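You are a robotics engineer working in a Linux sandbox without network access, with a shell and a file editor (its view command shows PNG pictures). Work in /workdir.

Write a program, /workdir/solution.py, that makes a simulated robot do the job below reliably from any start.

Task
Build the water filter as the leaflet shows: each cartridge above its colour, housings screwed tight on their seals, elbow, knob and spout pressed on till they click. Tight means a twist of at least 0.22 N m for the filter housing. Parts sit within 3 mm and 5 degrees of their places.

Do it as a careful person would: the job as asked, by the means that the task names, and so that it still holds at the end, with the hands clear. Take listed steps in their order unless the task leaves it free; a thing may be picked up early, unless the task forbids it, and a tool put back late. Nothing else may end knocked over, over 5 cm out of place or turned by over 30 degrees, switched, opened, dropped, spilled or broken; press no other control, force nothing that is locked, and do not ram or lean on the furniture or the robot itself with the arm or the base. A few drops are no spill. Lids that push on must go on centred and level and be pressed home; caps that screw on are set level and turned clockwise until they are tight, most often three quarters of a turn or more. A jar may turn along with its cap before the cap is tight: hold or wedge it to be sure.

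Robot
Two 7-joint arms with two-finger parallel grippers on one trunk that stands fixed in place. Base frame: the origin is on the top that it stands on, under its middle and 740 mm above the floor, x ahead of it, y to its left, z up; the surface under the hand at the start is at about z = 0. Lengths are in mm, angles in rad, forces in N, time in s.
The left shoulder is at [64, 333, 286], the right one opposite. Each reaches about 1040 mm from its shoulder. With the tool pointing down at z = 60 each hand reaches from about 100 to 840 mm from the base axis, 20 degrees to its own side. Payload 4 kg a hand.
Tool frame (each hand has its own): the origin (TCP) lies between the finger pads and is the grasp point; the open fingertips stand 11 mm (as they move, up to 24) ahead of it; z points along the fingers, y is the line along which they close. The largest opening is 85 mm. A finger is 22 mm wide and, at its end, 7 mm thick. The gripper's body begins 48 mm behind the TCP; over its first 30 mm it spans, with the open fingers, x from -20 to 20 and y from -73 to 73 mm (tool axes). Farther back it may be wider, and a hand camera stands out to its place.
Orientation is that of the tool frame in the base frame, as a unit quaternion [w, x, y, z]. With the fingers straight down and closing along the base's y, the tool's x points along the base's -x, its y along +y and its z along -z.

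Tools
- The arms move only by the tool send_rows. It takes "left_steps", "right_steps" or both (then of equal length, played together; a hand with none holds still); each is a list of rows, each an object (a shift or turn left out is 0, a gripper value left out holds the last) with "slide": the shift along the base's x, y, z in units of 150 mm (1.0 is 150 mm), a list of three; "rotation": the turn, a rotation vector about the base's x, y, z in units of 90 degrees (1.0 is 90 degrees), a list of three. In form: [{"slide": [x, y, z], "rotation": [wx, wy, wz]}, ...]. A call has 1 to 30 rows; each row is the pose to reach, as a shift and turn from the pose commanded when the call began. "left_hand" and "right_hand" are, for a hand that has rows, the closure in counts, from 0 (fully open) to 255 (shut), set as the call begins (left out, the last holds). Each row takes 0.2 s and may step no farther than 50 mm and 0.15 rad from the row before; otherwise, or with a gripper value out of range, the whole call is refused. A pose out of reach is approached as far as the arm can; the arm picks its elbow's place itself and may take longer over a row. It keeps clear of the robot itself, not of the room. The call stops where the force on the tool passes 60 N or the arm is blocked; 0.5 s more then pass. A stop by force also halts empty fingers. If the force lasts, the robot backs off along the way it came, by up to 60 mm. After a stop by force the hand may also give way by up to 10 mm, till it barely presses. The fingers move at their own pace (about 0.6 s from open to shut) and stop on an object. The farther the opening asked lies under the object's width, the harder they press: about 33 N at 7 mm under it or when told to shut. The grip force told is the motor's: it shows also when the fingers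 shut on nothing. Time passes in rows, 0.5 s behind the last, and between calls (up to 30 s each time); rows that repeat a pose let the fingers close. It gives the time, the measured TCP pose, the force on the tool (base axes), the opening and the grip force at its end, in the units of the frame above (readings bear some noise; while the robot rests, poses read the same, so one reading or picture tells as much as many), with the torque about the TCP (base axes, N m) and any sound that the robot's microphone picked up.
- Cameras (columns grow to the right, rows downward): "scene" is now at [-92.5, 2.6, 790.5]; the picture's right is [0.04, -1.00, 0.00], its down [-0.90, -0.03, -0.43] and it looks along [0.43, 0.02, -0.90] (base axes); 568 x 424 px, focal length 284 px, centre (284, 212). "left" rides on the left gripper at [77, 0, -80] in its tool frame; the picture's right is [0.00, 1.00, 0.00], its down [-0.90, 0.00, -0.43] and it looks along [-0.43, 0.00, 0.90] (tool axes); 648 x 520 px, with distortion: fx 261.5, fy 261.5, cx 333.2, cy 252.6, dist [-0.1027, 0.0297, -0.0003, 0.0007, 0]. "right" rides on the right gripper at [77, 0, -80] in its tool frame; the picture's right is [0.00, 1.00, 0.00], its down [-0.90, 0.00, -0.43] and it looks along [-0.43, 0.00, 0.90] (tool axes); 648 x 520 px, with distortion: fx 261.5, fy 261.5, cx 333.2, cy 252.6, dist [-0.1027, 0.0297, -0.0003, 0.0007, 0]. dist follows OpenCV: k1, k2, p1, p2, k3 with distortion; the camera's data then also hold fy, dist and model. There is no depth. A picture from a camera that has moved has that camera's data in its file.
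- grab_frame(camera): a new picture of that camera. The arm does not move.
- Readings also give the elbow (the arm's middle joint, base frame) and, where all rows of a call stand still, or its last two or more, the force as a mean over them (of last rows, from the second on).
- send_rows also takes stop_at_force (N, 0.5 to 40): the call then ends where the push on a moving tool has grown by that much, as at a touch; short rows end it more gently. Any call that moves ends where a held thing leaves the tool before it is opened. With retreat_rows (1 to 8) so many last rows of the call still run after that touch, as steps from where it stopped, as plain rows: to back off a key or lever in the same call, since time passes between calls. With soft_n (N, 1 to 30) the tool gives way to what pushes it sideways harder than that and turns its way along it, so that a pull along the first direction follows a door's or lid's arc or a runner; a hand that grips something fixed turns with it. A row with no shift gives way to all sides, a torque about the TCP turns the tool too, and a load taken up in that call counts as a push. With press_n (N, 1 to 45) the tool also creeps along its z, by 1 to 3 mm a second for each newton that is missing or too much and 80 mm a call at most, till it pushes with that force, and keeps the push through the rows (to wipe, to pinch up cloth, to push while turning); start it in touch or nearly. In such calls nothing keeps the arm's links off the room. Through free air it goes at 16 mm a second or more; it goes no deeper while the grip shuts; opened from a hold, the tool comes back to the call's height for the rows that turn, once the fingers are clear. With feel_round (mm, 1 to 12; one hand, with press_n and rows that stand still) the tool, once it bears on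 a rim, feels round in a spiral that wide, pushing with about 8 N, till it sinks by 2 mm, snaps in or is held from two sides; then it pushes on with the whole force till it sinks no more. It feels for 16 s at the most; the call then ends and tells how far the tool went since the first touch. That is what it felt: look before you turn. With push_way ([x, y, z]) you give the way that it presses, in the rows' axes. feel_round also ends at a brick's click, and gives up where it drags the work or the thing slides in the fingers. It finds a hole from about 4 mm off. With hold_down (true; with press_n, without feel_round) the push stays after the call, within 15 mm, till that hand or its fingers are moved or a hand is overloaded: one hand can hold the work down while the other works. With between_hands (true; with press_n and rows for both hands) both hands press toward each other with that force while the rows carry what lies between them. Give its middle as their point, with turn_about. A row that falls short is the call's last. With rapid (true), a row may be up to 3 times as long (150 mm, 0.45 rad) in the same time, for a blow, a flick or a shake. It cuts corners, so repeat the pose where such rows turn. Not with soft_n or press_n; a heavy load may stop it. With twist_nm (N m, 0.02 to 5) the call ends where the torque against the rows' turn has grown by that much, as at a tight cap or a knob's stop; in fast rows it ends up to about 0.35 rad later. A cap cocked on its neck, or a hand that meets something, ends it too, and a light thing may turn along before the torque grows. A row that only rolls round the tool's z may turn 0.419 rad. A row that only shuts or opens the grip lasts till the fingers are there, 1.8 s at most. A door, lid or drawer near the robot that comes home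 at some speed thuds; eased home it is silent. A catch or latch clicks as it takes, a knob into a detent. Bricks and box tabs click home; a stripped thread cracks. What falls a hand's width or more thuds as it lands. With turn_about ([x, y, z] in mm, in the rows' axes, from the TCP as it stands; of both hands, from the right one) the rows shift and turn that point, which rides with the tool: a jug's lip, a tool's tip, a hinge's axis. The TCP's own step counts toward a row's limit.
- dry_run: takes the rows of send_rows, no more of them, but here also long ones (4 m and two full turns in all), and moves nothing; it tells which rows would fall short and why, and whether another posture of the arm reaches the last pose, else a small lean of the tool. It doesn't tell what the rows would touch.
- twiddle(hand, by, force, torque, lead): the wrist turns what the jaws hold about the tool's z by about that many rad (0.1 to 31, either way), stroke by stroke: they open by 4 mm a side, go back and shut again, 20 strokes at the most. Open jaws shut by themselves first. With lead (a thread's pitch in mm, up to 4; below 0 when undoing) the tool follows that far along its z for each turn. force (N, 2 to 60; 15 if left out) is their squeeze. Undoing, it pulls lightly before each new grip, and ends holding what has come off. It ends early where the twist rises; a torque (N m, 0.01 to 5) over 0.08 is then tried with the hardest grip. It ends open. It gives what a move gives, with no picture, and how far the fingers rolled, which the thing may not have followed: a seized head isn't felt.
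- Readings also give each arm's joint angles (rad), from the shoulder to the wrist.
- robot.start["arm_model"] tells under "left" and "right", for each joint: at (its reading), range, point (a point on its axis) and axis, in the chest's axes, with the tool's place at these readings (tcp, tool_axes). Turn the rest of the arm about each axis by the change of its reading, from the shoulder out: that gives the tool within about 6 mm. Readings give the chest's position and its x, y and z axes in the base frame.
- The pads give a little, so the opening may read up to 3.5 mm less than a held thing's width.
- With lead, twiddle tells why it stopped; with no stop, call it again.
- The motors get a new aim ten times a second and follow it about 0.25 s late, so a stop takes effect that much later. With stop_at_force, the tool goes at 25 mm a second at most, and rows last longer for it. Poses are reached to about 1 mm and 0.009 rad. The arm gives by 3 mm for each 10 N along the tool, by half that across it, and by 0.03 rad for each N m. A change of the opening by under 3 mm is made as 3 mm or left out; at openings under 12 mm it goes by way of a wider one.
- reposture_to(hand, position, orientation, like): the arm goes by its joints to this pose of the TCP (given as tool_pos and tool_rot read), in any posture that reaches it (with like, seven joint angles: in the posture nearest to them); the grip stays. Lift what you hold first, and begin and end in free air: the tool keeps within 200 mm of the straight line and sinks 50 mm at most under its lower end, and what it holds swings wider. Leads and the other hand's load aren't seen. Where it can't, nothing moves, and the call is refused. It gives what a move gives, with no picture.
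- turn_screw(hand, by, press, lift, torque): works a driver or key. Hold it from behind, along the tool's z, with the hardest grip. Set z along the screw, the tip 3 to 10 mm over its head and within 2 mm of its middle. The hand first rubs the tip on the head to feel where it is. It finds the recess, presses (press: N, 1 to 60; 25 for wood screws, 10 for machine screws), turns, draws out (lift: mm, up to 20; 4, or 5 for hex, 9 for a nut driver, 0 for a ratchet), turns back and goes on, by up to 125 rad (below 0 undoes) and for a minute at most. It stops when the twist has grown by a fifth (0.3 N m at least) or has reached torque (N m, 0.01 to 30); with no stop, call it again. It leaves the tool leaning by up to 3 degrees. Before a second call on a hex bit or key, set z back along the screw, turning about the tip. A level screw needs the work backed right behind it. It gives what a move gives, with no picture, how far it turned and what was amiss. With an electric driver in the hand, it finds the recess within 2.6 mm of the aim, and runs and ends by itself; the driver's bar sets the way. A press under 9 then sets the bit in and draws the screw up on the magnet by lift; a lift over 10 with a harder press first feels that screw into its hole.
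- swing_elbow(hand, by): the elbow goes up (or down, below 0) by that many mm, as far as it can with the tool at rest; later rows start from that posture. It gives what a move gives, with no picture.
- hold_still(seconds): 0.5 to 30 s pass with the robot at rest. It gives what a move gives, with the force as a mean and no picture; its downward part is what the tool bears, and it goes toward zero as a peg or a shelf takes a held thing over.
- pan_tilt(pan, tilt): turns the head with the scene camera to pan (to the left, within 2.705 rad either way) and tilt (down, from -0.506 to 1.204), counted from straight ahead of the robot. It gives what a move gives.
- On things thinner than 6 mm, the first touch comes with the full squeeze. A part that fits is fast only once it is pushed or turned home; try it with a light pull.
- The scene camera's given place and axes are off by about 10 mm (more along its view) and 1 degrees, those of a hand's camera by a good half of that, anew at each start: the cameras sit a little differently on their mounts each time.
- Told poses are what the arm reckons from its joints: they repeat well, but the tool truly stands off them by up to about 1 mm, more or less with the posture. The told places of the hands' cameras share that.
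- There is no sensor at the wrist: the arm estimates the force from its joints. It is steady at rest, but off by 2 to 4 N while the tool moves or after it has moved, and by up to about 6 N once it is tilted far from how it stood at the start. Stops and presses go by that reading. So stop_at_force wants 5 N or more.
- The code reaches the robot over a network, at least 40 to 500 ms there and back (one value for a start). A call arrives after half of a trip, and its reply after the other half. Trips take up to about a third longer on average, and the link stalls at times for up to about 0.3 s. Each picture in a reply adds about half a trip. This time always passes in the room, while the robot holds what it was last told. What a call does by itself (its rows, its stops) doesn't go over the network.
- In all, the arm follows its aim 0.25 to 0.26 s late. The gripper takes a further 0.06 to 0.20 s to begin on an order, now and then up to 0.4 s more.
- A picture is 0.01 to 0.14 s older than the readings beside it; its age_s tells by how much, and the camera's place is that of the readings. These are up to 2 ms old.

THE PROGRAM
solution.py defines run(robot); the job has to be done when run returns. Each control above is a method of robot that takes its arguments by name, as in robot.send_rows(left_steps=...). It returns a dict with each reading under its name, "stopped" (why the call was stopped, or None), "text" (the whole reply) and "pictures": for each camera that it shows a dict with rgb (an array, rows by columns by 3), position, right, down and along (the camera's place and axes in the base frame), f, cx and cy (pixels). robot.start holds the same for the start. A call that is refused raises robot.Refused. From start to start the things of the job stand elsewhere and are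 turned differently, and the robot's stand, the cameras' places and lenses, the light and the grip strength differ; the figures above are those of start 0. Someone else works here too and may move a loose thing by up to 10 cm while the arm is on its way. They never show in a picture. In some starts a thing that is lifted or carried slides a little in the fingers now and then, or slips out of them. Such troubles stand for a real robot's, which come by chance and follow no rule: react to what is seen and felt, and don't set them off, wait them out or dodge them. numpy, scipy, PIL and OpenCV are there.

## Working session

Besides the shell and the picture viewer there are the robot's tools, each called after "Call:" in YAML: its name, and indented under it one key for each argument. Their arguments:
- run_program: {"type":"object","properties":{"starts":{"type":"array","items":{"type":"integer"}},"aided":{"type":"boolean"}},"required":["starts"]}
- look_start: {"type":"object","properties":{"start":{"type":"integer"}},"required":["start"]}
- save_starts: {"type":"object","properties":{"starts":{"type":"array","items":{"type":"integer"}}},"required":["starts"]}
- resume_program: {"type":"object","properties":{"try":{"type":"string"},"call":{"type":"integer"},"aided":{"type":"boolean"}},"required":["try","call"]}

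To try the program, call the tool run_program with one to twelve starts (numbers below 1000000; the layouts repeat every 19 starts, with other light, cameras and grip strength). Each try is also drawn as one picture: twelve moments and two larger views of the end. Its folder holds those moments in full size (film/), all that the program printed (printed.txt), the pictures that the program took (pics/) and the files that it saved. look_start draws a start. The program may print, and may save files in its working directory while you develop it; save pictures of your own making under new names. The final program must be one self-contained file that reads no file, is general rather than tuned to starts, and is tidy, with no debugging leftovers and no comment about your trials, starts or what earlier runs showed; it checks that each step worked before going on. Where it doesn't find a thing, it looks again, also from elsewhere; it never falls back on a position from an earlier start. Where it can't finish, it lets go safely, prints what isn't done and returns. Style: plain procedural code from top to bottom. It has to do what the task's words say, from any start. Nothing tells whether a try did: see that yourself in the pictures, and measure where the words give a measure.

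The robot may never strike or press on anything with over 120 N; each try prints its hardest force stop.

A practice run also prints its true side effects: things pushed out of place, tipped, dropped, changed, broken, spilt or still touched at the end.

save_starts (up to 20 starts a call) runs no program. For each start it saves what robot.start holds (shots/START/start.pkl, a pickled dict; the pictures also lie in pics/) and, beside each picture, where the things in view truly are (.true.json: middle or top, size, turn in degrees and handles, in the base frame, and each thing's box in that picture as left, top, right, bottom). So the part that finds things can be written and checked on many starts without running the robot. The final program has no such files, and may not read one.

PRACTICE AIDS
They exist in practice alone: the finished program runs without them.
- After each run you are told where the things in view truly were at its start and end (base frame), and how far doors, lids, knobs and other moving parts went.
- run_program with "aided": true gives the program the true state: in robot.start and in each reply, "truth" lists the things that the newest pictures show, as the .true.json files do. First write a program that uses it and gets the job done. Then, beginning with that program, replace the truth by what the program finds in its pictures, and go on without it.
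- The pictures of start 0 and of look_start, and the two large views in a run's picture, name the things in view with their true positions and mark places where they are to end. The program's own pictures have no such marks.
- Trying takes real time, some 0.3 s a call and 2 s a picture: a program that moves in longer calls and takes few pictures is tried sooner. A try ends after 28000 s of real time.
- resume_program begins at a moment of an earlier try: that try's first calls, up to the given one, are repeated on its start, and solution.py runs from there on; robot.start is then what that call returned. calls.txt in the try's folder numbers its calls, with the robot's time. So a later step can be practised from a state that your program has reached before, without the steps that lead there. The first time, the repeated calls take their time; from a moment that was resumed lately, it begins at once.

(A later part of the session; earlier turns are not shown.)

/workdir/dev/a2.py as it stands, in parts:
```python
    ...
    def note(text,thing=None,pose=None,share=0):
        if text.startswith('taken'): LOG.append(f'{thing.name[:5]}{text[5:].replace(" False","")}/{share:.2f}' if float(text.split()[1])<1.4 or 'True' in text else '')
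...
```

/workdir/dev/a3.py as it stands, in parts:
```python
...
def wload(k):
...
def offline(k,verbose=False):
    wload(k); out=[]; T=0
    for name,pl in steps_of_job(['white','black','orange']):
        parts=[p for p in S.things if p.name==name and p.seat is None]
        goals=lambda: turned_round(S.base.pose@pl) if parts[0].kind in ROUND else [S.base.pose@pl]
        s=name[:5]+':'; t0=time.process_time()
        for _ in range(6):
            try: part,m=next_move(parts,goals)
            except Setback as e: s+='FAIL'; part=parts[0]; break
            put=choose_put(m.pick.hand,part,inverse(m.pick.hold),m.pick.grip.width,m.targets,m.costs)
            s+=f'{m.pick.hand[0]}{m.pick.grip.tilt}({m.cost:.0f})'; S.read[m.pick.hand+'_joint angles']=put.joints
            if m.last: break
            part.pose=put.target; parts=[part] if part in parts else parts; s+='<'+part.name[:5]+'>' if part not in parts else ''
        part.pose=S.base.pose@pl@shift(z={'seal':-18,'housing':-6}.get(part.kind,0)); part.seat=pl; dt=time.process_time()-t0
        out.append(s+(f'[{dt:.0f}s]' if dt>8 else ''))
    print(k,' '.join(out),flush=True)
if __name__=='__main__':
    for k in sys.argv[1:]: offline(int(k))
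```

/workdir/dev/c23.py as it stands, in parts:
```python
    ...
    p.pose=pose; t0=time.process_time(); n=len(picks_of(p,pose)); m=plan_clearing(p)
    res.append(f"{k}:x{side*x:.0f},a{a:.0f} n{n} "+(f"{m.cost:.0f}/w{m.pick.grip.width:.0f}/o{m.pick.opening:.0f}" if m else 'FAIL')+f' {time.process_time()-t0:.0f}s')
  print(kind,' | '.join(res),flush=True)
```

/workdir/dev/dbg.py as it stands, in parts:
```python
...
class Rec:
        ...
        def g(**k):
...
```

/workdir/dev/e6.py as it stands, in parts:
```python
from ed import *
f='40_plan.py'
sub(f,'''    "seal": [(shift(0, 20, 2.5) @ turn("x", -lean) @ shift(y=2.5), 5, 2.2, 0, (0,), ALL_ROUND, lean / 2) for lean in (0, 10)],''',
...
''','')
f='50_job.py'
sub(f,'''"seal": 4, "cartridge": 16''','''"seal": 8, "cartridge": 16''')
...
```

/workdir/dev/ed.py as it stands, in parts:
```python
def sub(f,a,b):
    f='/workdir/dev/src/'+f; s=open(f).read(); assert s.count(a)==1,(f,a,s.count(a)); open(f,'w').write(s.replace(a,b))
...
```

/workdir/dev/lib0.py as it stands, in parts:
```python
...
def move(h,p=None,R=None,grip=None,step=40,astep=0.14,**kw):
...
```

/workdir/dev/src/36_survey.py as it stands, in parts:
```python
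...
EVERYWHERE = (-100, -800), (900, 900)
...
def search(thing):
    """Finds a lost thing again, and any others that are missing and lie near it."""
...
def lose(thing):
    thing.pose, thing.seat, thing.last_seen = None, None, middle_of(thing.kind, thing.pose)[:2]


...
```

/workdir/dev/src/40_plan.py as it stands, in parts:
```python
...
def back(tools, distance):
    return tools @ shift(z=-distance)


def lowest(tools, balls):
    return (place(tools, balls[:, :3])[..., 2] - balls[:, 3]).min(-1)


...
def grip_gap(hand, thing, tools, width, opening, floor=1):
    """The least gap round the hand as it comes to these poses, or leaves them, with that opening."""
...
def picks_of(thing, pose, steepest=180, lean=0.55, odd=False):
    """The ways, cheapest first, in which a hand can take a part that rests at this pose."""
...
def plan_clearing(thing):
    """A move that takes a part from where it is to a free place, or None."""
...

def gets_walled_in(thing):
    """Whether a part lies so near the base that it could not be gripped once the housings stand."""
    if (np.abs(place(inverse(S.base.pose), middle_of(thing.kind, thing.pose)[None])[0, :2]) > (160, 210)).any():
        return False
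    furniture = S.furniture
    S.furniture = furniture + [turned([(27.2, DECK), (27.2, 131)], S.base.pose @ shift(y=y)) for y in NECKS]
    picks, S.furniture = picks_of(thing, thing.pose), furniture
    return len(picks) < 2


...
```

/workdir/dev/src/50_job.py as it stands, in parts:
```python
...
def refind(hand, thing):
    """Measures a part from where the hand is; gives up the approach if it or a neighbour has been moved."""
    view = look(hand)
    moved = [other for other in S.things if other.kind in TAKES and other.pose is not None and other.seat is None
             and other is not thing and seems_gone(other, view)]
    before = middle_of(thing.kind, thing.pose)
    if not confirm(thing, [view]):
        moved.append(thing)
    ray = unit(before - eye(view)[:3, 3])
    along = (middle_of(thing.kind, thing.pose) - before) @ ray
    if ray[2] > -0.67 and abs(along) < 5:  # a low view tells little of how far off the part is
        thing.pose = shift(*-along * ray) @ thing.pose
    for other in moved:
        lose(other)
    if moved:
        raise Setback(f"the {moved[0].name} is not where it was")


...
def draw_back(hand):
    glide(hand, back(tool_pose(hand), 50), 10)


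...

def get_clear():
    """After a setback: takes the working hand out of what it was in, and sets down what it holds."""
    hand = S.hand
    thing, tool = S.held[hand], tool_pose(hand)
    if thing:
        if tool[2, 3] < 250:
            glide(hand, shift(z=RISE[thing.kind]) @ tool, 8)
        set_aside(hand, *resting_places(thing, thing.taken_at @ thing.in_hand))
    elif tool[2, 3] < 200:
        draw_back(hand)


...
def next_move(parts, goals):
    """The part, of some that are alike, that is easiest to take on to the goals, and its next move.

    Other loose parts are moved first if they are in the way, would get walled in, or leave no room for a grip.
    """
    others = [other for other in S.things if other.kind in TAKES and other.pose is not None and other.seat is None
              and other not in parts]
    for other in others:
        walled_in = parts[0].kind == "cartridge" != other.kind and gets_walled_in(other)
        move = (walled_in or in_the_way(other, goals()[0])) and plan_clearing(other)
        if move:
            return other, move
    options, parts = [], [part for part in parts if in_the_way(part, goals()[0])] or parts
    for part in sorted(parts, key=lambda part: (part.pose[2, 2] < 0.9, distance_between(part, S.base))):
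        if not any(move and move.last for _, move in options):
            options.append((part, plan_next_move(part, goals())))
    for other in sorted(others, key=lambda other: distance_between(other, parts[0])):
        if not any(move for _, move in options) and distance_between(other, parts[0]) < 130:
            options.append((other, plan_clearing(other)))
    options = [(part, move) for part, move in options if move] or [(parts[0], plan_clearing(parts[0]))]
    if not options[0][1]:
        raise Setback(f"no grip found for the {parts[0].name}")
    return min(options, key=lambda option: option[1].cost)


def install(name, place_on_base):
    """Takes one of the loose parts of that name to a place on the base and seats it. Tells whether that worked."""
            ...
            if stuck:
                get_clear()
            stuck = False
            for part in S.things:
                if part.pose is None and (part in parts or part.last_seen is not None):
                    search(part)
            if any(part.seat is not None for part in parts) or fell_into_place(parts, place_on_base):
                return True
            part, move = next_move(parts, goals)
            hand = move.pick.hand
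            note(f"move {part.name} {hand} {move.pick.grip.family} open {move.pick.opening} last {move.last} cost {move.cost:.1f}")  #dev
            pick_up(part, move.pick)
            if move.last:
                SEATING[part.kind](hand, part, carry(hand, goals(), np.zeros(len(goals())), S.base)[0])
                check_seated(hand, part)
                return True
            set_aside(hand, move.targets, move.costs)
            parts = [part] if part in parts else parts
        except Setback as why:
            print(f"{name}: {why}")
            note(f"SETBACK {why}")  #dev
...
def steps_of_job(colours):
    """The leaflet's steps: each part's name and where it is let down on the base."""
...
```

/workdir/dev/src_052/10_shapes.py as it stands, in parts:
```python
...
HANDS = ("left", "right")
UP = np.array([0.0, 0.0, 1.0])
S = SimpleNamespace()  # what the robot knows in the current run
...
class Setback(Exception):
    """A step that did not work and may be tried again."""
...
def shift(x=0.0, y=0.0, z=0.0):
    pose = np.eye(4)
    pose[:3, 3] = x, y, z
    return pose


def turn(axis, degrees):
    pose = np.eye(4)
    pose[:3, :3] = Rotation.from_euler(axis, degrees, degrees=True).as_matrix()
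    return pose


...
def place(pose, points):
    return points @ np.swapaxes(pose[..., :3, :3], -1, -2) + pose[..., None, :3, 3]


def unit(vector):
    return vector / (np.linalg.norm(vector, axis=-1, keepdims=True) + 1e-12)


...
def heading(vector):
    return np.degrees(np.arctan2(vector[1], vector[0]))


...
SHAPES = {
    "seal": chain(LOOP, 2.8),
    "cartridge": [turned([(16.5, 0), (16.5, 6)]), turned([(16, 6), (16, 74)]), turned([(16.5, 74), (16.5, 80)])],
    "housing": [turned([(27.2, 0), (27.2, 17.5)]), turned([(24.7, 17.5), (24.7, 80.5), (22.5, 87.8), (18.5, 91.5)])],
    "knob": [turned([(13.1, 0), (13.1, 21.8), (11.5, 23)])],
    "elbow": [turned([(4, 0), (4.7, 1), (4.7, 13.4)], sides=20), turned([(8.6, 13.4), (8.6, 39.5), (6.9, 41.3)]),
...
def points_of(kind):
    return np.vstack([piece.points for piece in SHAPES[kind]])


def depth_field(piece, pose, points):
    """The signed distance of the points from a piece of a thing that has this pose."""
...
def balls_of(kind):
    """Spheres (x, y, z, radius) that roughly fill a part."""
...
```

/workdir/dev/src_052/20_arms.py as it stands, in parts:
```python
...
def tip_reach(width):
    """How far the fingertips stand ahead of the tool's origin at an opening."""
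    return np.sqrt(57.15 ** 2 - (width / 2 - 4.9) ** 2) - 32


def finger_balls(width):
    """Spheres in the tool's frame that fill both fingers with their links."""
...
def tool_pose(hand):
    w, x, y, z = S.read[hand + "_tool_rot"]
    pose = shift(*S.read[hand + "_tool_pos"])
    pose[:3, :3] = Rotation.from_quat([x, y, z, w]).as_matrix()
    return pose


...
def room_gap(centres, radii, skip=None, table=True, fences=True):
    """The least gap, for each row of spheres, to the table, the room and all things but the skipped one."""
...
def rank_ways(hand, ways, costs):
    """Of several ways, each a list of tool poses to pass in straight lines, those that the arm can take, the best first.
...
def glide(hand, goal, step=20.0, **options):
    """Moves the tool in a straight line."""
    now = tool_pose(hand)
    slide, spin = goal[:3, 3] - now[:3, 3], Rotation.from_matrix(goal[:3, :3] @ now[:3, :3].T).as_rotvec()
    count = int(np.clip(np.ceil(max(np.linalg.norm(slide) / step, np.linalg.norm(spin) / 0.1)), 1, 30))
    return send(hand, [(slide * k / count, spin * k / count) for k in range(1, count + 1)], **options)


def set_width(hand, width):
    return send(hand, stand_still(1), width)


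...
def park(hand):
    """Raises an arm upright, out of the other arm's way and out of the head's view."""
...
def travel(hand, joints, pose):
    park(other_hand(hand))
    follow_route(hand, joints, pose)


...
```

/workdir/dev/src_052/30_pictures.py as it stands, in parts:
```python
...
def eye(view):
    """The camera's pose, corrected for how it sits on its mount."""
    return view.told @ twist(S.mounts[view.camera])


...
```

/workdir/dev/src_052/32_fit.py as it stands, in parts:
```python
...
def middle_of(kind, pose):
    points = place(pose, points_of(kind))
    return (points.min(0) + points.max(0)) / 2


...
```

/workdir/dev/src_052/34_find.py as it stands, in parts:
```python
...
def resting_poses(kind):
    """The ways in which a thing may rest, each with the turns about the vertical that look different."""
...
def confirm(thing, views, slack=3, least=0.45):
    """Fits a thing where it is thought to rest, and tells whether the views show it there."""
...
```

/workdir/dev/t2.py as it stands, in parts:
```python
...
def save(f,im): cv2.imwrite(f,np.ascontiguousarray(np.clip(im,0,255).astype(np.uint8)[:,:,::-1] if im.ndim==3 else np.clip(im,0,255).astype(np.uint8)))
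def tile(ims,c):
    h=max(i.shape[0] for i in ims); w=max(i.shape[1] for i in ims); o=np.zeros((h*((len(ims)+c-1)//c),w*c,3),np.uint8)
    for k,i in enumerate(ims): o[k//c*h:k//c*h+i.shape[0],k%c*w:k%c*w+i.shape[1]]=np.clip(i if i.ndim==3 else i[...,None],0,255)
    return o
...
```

View /tmp/a.png

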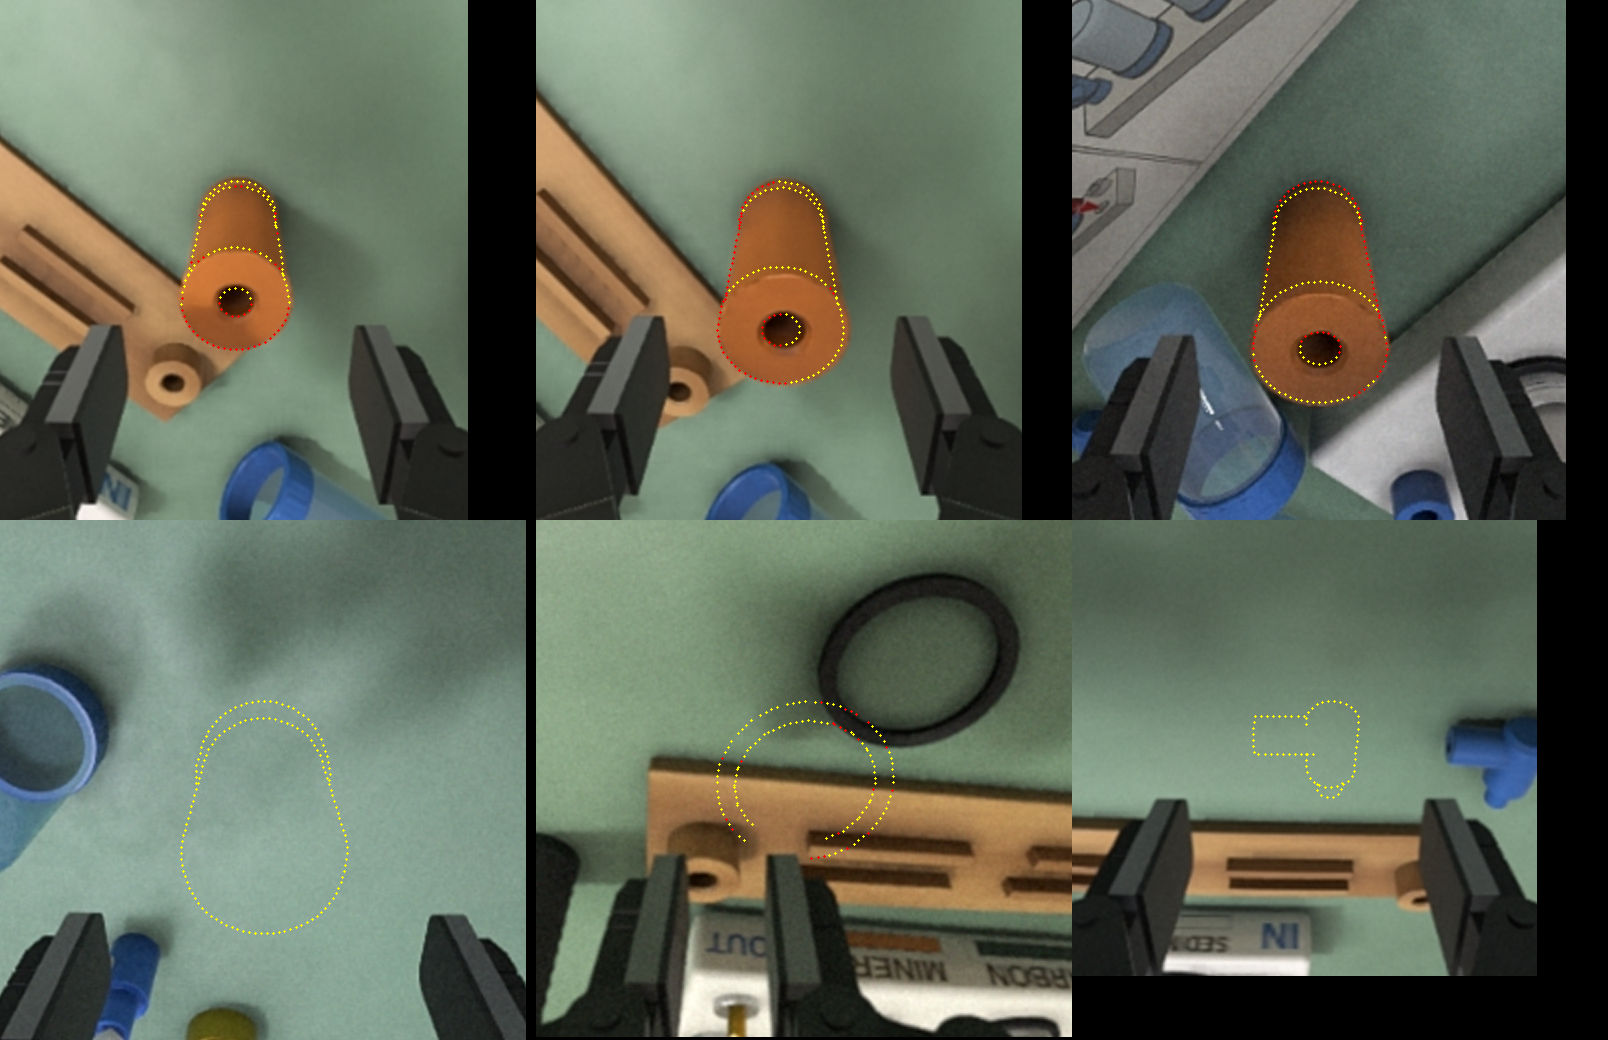

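```bash
cd /workdir/dev; cat > /tmp/a.py <<'E'
import re,glob,numpy as np,collections
G=collections.defaultdict(list);B=collections.defaultdict(list)
for f in sorted(glob.glob('/workdir/runs/05[02]_start*/dbg.txt')+glob.glob('/workdir/runs/04[678]_start*/dbg.txt')):
    for l in open(f):
        m=re.search(r' confirm (.*?) (\d\.\d\d) at .* err (\S+),(\S+),(\S+) ',l)
        if m:
            e=np.linalg.norm([float(m[i]) for i in (3,4,5)]); (G if e<3.5 else B)[m[1]].append((float(m[2]),round(e),f[14:-8],l.split()[0]))
for k in G:
    s=np.array([g[0] for g in G[k]]); print(k,len(s),'good pct',np.percentile(s,[0,0.5,2,10,50]).round(2),'n<.45',(s<=.45).sum(),'n<.33',(s<=.33).sum())
    print('    bad',[(a,b) for a,b,*_ in sorted(B[k])[::-1] if a>.25][:40])
E
python /tmp/a.py
```

```text
seal 368 good pct [0.74 0.77 0.79 0.85 0.93] n<.45 0 n<.33 0
    bad []
filter base 1855 good pct [0.   0.   0.66 0.76 0.87] n<.45 15 n<.33 15
    bad [(0.75, 6), (0.6, 8), (0.56, 10), (0.52, 8), (0.52, 8)]
seal board 175 good pct [0.32 0.32 0.45 0.54 0.81] n<.45 4 n<.33 2
    bad []
housing 1122 good pct [0.   0.43 0.5  0.59 0.74] n<.45 10 n<.33 2
    bad [(0.92, 4), (0.9, 4), (0.87, 4), (0.82, 4), (0.8, 4), (0.75, 4), (0.64, 4), (0.63, 4), (0.61, 5), (0.6, 4), (0.59, 4), (0.57, 4), (0.52, 5), (0.47, 5), (0.46, 4)]
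knob 176 good pct [0.46 0.47 0.57 0.88 0.98] n<.45 0 n<.33 0
    bad [(1.0, 5), (1.0, 4), (0.47, 5)]
elbow 437 good pct [0.   0.42 0.56 0.71 0.9 ] n<.45 4 n<.33 2
    bad [(1.0, 4), (0.97, 4), (0.92, 4), (0.91, 4), (0.87, 7), (0.87, 5), (0.66, 4), (0.59, 4), (0.43, 9)]
orange cartridge 161 good pct [0.38 0.39 0.41 0.48 0.65] n<.45 9 n<.33 0
    bad [(0.78, 4), (0.76, 4), (0.76, 4), (0.67, 4)]
black cartridge 168 good pct [0.34 0.34 0.36 0.46 0.66] n<.45 14 n<.33 0
    bad [(0.76, 5)]
white cartridge 148 good pct [0.36 0.37 0.43 0.47 0.58] n<.45 9 n<.33 0
    bad [(0.71, 5), (0.7, 4), (0.63, 5), (0.62, 4), (0.34, 180), (0.33, 5)]
spout 243 good pct [0.4  0.46 0.52 0.57 0.73] n<.45 1 n<.33 0
    bad [(0.8, 4), (0.75, 10), (0.72, 4), (0.71, 4), (0.7, 4), (0.7, 4), (0.69, 4), (0.68, 7), (0.68, 4), (0.68, 4), (0.68, 4), (0.67, 4), (0.67, 4), (0.64, 5), (0.64, 4), (0.62, 6), (0.62, 5), (0.62, 5), (0.62, 4), (0.62, 4), (0.61, 5), (0.61, 4), (0.6, 4), (0.58, 5), (0.58, 4), (0.57, 4), (0.56, 4), (0.55, 4), (0.51, 4), (0.5, 4), (0.49, 4), (0.42, 452), (0.37, 457)]
```

```bash
cd /workdir/dev; cat > /tmp/e.py <<'E'
from ed import *
sub('50_job.py','''    if not confirm(thing, [view]):
        moved.append(thing)''','''    if not confirm(thing, [view], least=0.3 if thing.kind == "cartridge" else 0.42):  # a cartridge's caps show faintly
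        moved.append(thing)''')
E
PYTHONPATH=. python /tmp/e.py; cat > c24.py <<'E'
# hemmed-in parts: why is there no clearing move?
exec(open('a3.py').read().split("if __name__")[0])
def cases(seed,kind,n=10):
  rng=np.random.default_rng(seed)
  for trial in range(n):
    k=int(rng.integers(19)); wload(k)
    for name,pl in steps_of_job(['white','black','orange']):
        p=[p for p in S.things if p.name==name and p.seat is None][0]
        if p.kind==kind: break
        p.pose=S.base.pose@pl@shift(z={'seal':-18,'housing':-6}.get(p.kind,0)); p.seat=pl
    rs=resting_poses(kind); rest=rs[-1][0] if kind!='seal' else rs[0][0]; rest=rs[rng.integers(len(rs))][0] if kind in('elbow','spout','knob') else rest
    a=rng.choice([90,270]) if trial%2 else rng.uniform(0,360); side=rng.choice([-1,1]); y=rng.uniform(-130,130)
    for x in np.arange(50,200,1.):
        pose=S.base.pose@shift(side*x,y)@turn('z',a)@rest; b=balls_of(kind)
        if room_gap(place(pose,points_of(kind))[None],0,p,table=False)[0]>0.5 and room_gap(place(pose,b[:,:3])[None],b[:,3]*.7,p,table=False)[0]>0: break
    p.pose=pose; yield k,p,f'{k}:x{side*x:.0f},y{y:.0f},a{a:.0f}'
def top(p,size=130,sc=1.6):
    c=middle_of(p.kind,p.pose); im=np.full((int(2*size*sc),)*2+(3,),40,np.uint8); f=lambda P:np.rint((np.c_[c[1]-P[:,1],c[0]-P[:,0]]+size)*sc).astype(np.int32)
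    i,j=np.nonzero(S.heights>0)
    for (u,v),h in zip(f(EVERYWHERE[0]+6.*np.c_[i,j]),S.heights[i,j]): cv2.rectangle(im,(u-4,v-4),(u+4,v+4),(int(min(60+h,255)),60,60),-1)
    for t in S.things:
        if t.pose is not None:
            for pc in SHAPES[t.kind]: cv2.polylines(im,[cv2.convexHull(f(place(t.pose,pc.points)))],True,(0,255,0) if t is p else (220,220,220),1)
    return im
if __name__=='__main__':
  ims=[]
  for kind in sys.argv[2:]:
    for k,p,s in cases(int(sys.argv[1]),kind):
        t0=time.process_time(); m=plan_clearing(p); dt=time.process_time()-t0
        if not m:
            n=[len(picks_of(p,p.pose,odd=o)) for o in (0,1)]; im=top(p); cv2.putText(im,f'{kind} {s} {n}',(3,14),0,.45,(255,255,0)); ims.append(im)
        print(kind,s,f'{m.cost:.0f}/w{m.pick.grip.width:.0f}/o{m.pick.opening:.0f}' if m else f'FAIL {n}',f'{dt:.0f}s',end=' | ',flush=True)
    print()
  if ims: save(f'/tmp/h{sys.argv[2]}.png',tile(ims,4))
E
python c24.py 1 elbow > /tmp/o1.txt & python c24.py 1 knob > /tmp/o2.txt; wait; cat /tmp/o[12].txt; python -c "
import cv2,numpy as np
cv2.imwrite('/tmp/a.png',np.vstack([cv2.imread('/tmp/helbow.png'),cv2.imread('/tmp/hknob.png')]))"
```

```text
elbow 8:x-67,y117,a342 11/w9/o24 2s | elbow 2:x71,y85,a90 FAIL [0, 0] 1s | elbow 8:x-67,y-123,a198 9/w34/o58 1s | elbow 16:x71,y-44,a270 11/w41/o65 2s | elbow 8:x-68,y-95,a109 FAIL [0, 0] 1s | elbow 8:x71,y-62,a90 FAIL [0, 0] 1s | elbow 3:x74,y-4,a101 FAIL [0, 0] 1s | elbow 2:x71,y58,a270 FAIL [0, 0] 1s | elbow 5:x57,y122,a100 8/w13/o28 3s | elbow 3:x-162,y32,a270 11/w41/o65 1s | 
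knob 8:x-60,y117,a342 9/w26/o41 4s | knob 2:x58,y85,a90 FAIL [0, 0] 4s | knob 8:x-58,y-123,a198 5/w26/o41 7s | knob 16:x58,y-44,a270 FAIL [0, 0] 2s | knob 8:x-61,y-95,a109 FAIL [0, 0] 2s | knob 8:x58,y-62,a90 FAIL [0, 0] 7s | knob 3:x58,y-4,a101 FAIL [0, 0] 8s | knob 2:x58,y58,a270 FAIL [0, 0] 2s | knob 5:x60,y122,a100 FAIL [0, 0] 2s | knob 3:x-149,y32,a270 5/w26/o50 2s | 
```

View /tmp/a.png

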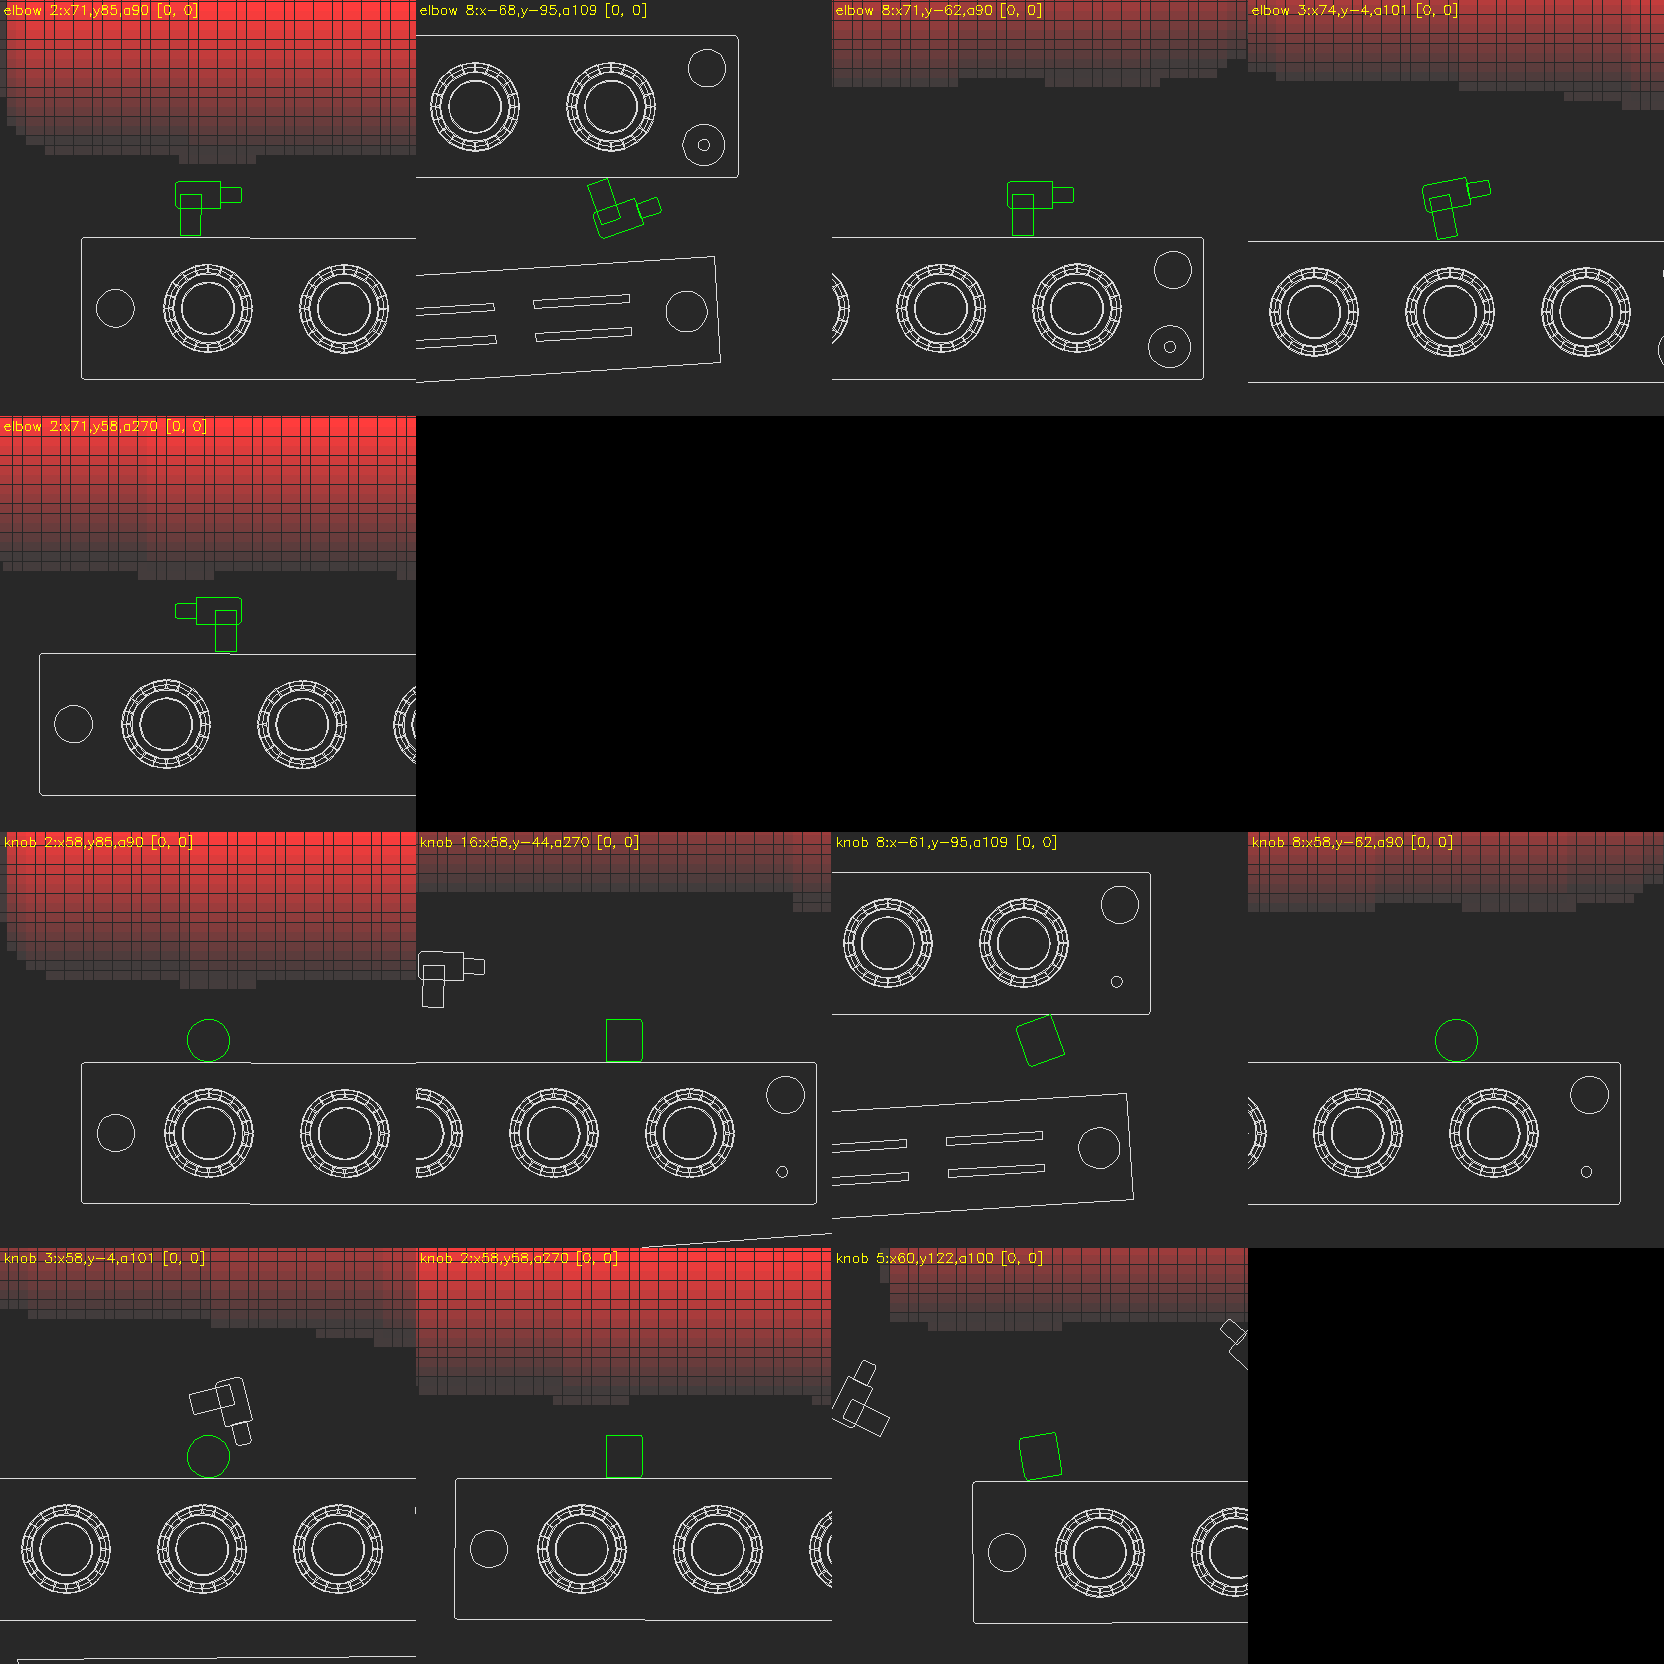

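```bash
cd /workdir/dev; cat > /tmp/e.py <<'E'
from ed import *
sub('40_plan.py','''def gets_walled_in(thing):''','''def shove_starts(thing, frame, opening):
    """Tool poses with the fingertips just behind a part, to shove it along the frame's x, and their costs."""
    ways = np.array(list(product((0, -12, 12, -24, 24), (0, -15, 15, -30, 30), range(0, 360, 90), (0, -4, 4, -8, 8))))
    tools, fingers = np.tile(np.eye(4), (len(ways), 1, 1)), finger_balls(opening)
    tools[:, :3, :3], tools[:, 1, 3] = Rotation.from_euler("XYZ", ways[:, :3] + (0, 180, 0), degrees=True).as_matrix(), ways[:, 3]
    tools = back(frame @ tools, tip_reach(opening))
    tools[:, 2, 3] += max(place(thing.pose, points_of(thing.kind))[:, 2].min(), 0) + 2.5 - lowest(tools, fingers)
    for _ in range(45):
        centres = place(tools, fingers[:, :3])
        gaps = np.min([(depth_field(piece, thing.pose, centres) - fingers[:, 3]).min(1) for piece in SHAPES[thing.kind]], 0)
        tools[gaps < 4, :3, 3] -= 2 * frame[:3, 0]
    return tools, np.abs(ways) @ (0.03, 0.03, 0, 0.15) + ways[:, 2] % 180 / 45 + 2 * (opening == 0)


def plan_shove(thing):
    """For a part that no grip fits: a shove over the table to where it has more room, or None."""
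    points, balls, lengths = place(thing.pose, points_of(thing.kind)), balls_of(thing.kind), np.arange(15, 181, 15.0)
    middle = np.average(place(thing.pose, balls[:, :3]), 0, balls[:, 3] ** 2)
    snug, shoves = min(room_gap(points[None], 0, thing, table=False)[0], 0) - 1, []
    for angle, opening in product(heading(S.base.pose[:3, 0]) + np.arange(0, 360, 15), (14, 0)):
        frame = shift(*middle) @ turn("z", angle)
        slides = lengths[:, None, None] * frame[:3, 0]
        free = np.cumprod(room_gap(points + slides, 0, thing, table=False) > snug).sum()
        if free < 2:
            continue
        (tools, costs), column = shove_starts(thing, frame, opening), middle + np.outer((20, 60, 110), UP)
        for slide in np.vstack([np.zeros(3), slides[:free, 0]]):
            gap = grip_gap("left" if middle[1] > 0 else "right", thing, shift(*slide) @ tools, opening, opening)
            tools, costs = tools[gap > 1.5], np.maximum(costs, costs - 0.3 * (gap - 6))[gap > 1.5]
            if not len(tools):
                break
            room = room_gap((column + slide)[:, None], 30, thing, table=False).mean()
            if np.linalg.norm(slide) > 20:
                shoves.append((costs.min() + 0.03 * np.linalg.norm(slide) - 0.3 * room, slide, opening, tools, costs))
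    fallback = None
    for _, slide, opening, tools, costs in sorted(shoves, key=lambda shove: shove[0])[:25]:
        order = np.argsort(costs)[:20]
        ways = [[back(tool, 50), tool, shift(*slide) @ tool, back(shift(*slide) @ tool, 50)] for tool in tools[order]]
        options = [(cost, hand, tools[order[index]], joints) for hand in HANDS
                   for cost, index, joints in rank_ways(hand, ways, costs[order])[:1]]
        if options:
            _, hand, tool, joints = min(options, key=lambda option: option[0])
            shove = SimpleNamespace(hand=hand, tool=tool, joints=joints, opening=opening, slide=slide)
            if len(picks_of(thing, shift(*slide) @ thing.pose)) > 1:
                return shove
            fallback = fallback or shove
    return fallback


def gets_walled_in(thing):''')
sub('50_job.py','''def get_clear():''','''def shove_clear(thing):
    """Shoves a part that is hemmed in out into the open. It then has to be found anew."""
    shove = plan_shove(thing)
    if not shove:
        raise Setback(f"no grip found for the {thing.name}")
    note(f"shove {shove.hand} {shove.slide} {shove.opening}", thing, thing.pose, 0)  #dev
    hand = S.hand = shove.hand
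    set_width(hand, shove.opening)
    travel(hand, shove.joints, back(shove.tool, 50))
    if not glide(hand, shove.tool, 6, stop_at_force=15)["stopped"]:
        glide(hand, shift(*shove.slide) @ shove.tool, 6, stop_at_force=15)
        glide(hand, shift(*-4 * unit(shove.slide)) @ tool_pose(hand))
        thing.pose = shift(*tool_pose(hand)[:2, 3] - shove.tool[:2, 3]) @ thing.pose
    draw_back(hand)
    lose(thing)


def get_clear():''')
sub('50_job.py','''    options = [(part, move) for part, move in options if move] or [(parts[0], plan_clearing(parts[0]))]
    if not options[0][1]:
        raise Setback(f"no grip found for the {parts[0].name}")
    return min(options, key=lambda option: option[1].cost)
''','''    options = [(part, move) for part, move in options if move]
    return min(options, key=lambda option: option[1].cost) if options else (parts[0], plan_clearing(parts[0]))
''')
sub('50_job.py','''            part, move = next_move(parts, goals)
''','''            part, move = next_move(parts, goals)
            if not move:
                shove_clear(part)
                continue
''')
sub('50_job.py','''"""The part, of some that are alike, that is easiest to take on to the goals, and its next move.''','''"""The part, of some that are alike, that is easiest to take on to the goals, and its next move if it has one.''')
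E
PYTHONPATH=. python /tmp/e.py; cat > /tmp/e.py <<'E'
s=open('c24.py').read()
s=s.replace("n=[len(picks_of(p,p.pose,odd=o)) for o in (0,1)]; im=top(p);","t0=time.process_time(); sh=plan_shove(p); dt=time.process_time()-t0; n=sh and (sh.hand,sh.slide.round()[:2],sh.opening,len(picks_of(p,shift(*sh.slide)@p.pose))); im=top(p);")
s=s.replace("ims.append(im)","ims.append(im); sh and [cv2.circle(im,tuple(np.rint((middle_of(p.kind,p.pose)[1::-1]-c[1::-1]+130)*1.6).astype(int).tolist()),max(int(r*1.6),1),(0,200,255),1) for T in (sh.tool,shift(*sh.slide)@sh.tool) for c,r in zip(place(T,finger_balls(sh.opening)[:,:3]),finger_balls(sh.opening)[:,3]) if c[2]<30]")
open('c24.py','w').write(s)
E
python /tmp/e.py; python c24.py 1 elbow spout > /tmp/o1.txt & python c24.py 1 knob housing > /tmp/o2.txt; wait; cat /tmp/o[12].txt | tr '|' '\n' | grep FAIL
```

```text
Still running in the background as job /tmp/bash_jobs.1000/65ba4146c6b8 (pid 12493).
```

```bash
sleep 120; cat /tmp/o[12].txt | tr '|' '\n' | grep FAIL
```

```text
 elbow 2:x71,y85,a90 FAIL ('left', array([ -0., -30.]), 14, 0) 21s 
 elbow 8:x-68,y-95,a109 FAIL ('left', array([   0., -120.]), 14, 20) 32s 
 elbow 8:x71,y-62,a90 FAIL ('right', array([   0., -180.]), 14, 20) 47s 
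 elbow 3:x74,y-4,a101 FAIL ('left', array([ 23., -39.]), 0, 2) 46s 
 elbow 2:x71,y58,a270 FAIL None 18s 
 spout 2:x199,y85,a90 FAIL None 203s 
 knob 2:x58,y85,a90 FAIL ('left', array([ -0., -30.]), 14, 0) 27s 
 knob 16:x58,y-44,a270 FAIL ('left', array([  -0., -180.]), 0, 10) 27s 
 knob 8:x-61,y-95,a109 FAIL ('left', array([   0., -120.]), 14, 14) 28s 
 knob 8:x58,y-62,a90 FAIL ('right', array([   0., -180.]), 0, 10) 30s 
 knob 3:x58,y-4,a101 FAIL ('left', array([  0., -30.]), 0, 0) 31s 
 knob 2:x58,y58,a270 FAIL None 19s 
 knob 5:x60,y122,a100 FAIL ('left', array([-0., 75.]), 0, 10) 26s 
housing 8:x199,y-93,a342 FAIL None 46s 
 housing 2:x-73,y-95,a90 FAIL ('right', array([  -0., -135.]), 14, 22) 34s 
 housing 8:x199,y-62,a145 FAIL None 41s 
 housing 3:x199,y-57,a90 FAIL None 46s 
```

```bash
cd /workdir/dev; pkill -f c24.py; cat > /tmp/a.py <<'E'
exec(open('c24.py').read().split("if __name__=='__main__':\n  ims")[0])
for k,p,s in cases(1,'knob'):
    if k!=2: continue
    print(s); middle=middle_of(p.kind,p.pose); points=place(p.pose,points_of(p.kind))
    i,j=((S.base.pose[:2,3]-EVERYWHERE[0])/6).round().astype(int); print(S.heights[i+8:i+34,j+10].round())
    for angle in (90,270):
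        frame=shift(*middle)@turn('z',heading(S.base.pose[:3,0])+angle)
        for o in (14,0):
            tools,c=shove_starts(p,frame,o); n=[]
            for L in range(0,181,15):
                g=grip_gap('left',p,shift(*L*frame[:3,0])@tools,o,o); n.append((int((g>1.5).sum()),round(float(g.max()),1)))
            print(angle,o,n)
E
python /tmp/a.py
```

```text
2:x58,y85,a90
[ -0.  -0.  -0.  -0.  -0.  -0.  -0.  -0.   8.   6.  19.  32.  45.  58.  71.  84.  97. 109. 122. 135. 148. 161. 174. 187. 199. 212.]
90 14 [(0, -3.2), (0, -0.5), (0, -0.1), (3, 6.1), (3, 6.1), (8, 9.1), (15, 9.1), (20, 10.7), (66, 10.7), (166, 15.7), (266, 29.4), (309, 40.0), (353, 40.0)]
90 0 [(0, -5.7), (0, -0.6), (0, 0.9), (8, 6.1), (17, 6.7), (20, 9.1), (28, 9.2), (37, 10.7), (94, 10.7), (229, 18.2), (270, 30.3), (325, 40.0), (360, 40.0)]
270 14 [(8, 9.1), (8, 6.1), (3, 6.1), (0, 0.7), (0, -5.0), (0, -0.3), (0, -5.8), (0, -4.1), (0, -1.1), (0, -0.3), (0, -4.3), (0, -3.2), (0, -0.9)]
270 0 [(17, 9.1), (8, 6.1), (8, 6.1), (0, -0.4), (0, -5.5), (0, 0.0), (0, -5.6), (0, -1.5), (0, -1.0), (0, -1.3), (0, -5.3), (0, -4.9), (0, -0.8)]
2:x58,y58,a270
[ -0.  -0.  -0.  -0.  -0.  -0.  -0.  -0.   8.   6.  19.  32.  45.  58.  71.  84.  97. 109. 122. 135. 148. 161. 174. 187. 199. 212.]
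90 14 [(0, -3.9), (0, -0.6), (0, -5.3), (0, -3.1), (0, -0.3), (1, 3.2), (9, 3.6), (8, 9.1), (15, 9.1), (18, 10.7), (100, 10.7), (184, 18.5), (272, 33.5)]
90 0 [(0, -5.5), (0, -0.6), (0, -5.5), (0, -2.1), (2, 3.3), (10, 4.9), (17, 9.1), (23, 9.1), (28, 10.4), (37, 10.7), (131, 13.5), (229, 21.8), (286, 33.5)]
270 14 [(3, 6.1), (1, 2.0), (0, -2.3), (0, -0.3), (0, -5.3), (0, -1.6), (0, -1.5), (0, -0.3), (0, -5.3), (0, -3.7), (0, -4.1), (0, -2.2), (0, -2.2)]
270 0 [(8, 6.1), (0, -0.1), (0, -5.5), (0, 1.3), (0, -5.5), (0, -0.8), (0, -1.4), (0, -1.3), (0, -5.5), (0, -2.6), (0, -4.0), (0, -4.7), (0, 1.3)]
```

```bash
cd /workdir/dev; cat > /tmp/e.py <<'E'
from ed import *
sub('40_plan.py','product((0, -12, 12, -24, 24), (0, -15','product((0, -10, 10, -17, 17, -25, 25), (0, -15')
E
PYTHONPATH=. python /tmp/e.py; cat > x4.py <<'E'
exec(open('/workdir/dev/resume.py').read())
FROM=('050_start12',822)
def body():
    t=S.things[9]; note(f'picks {len(picks_of(t,t.pose))} odd {len(picks_of(t,t.pose,odd=True))}',t,t.pose,0)
    for st in steps_of_job(['white','black','orange'])[-2:]: print(install(*st))
    for h in HANDS: park(h)
E
./mk.sh x4
```

```text
(no output)
```

Call:
resume_program:
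  try: "050_start12"
  call: 822
  aided: true

```text
start 12: the program ran to its end; ended at 2220 s after 319 calls; force stops 0; side effects: none; picture: runs/054_start12/film.png
truly, at the start (base frame, mm): housing seal middle [259.0, 341.0, 19.0], turned -97.0 degrees; sediment cartridge middle [231.0, -17.0, 40.0], turned -178.0 degrees; housing seal middle [249.0, 257.0, 19.0], turned -97.0 degrees; carbon cartridge middle [58.0, 140.0, 40.0], turned 47.0 degrees; housing seal middle [238.0, 172.0, 19.0], turned -97.0 degrees; mineral cartridge middle [468.0, 354.0, 40.0], turned -8.0 degrees; filter housing middle [337.0, 494.0, 26.0], turned 5.0 degrees; filter housing middle [140.0, 494.0, 26.0], turned 20.0 degrees; filter housing middle [459.0, 435.0, 26.0], turned -23.0 degrees; inlet elbow middle [473.0, 514.0, 8.0], turned 41.0 degrees; valve knob middle [146.0, 278.0, 12.0], turned -62.0 degrees; swivel spout middle [448.0, 43.0, 9.0], turned 21.0 degrees; tap cover middle [400.0, -135.0, 19.0], turned -90.0 degrees; knurled clamp ring middle [320.0, -140.0, 12.0], turned -90.0 degrees; new tap cartridge middle [243.0, -145.0, 37.0], turned -90.0 degrees; filter base middle [365.0, 260.0, 25.0], turned -90.0 degrees
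truly, at the end (base frame, mm): housing seal middle [364.0, 260.0, 36.0], turned -67.0 degrees; sediment cartridge middle [364.0, 345.0, 74.0], turned -96.0 degrees; housing seal middle [365.0, 345.0, 36.0], turned -64.0 degrees; carbon cartridge middle [364.0, 260.0, 74.0], turned 0.0 degrees; housing seal middle [364.0, 175.0, 36.0], turned -62.0 degrees; mineral cartridge middle [363.0, 175.0, 74.0], turned -31.0 degrees; filter housing middle [364.0, 260.0, 85.0], turned 109.0 degrees; filter housing middle [364.0, 345.0, 85.0], turned 119.0 degrees; filter housing middle [363.0, 175.0, 85.0], turned -163.0 degrees; inlet elbow middle [356.0, 403.0, 57.0], turned -90.0 degrees; valve knob middle [339.0, 117.0, 50.0], turned -92.0 degrees; swivel spout middle [365.0, 115.0, 101.0], turned -91.0 degrees
True
True
```

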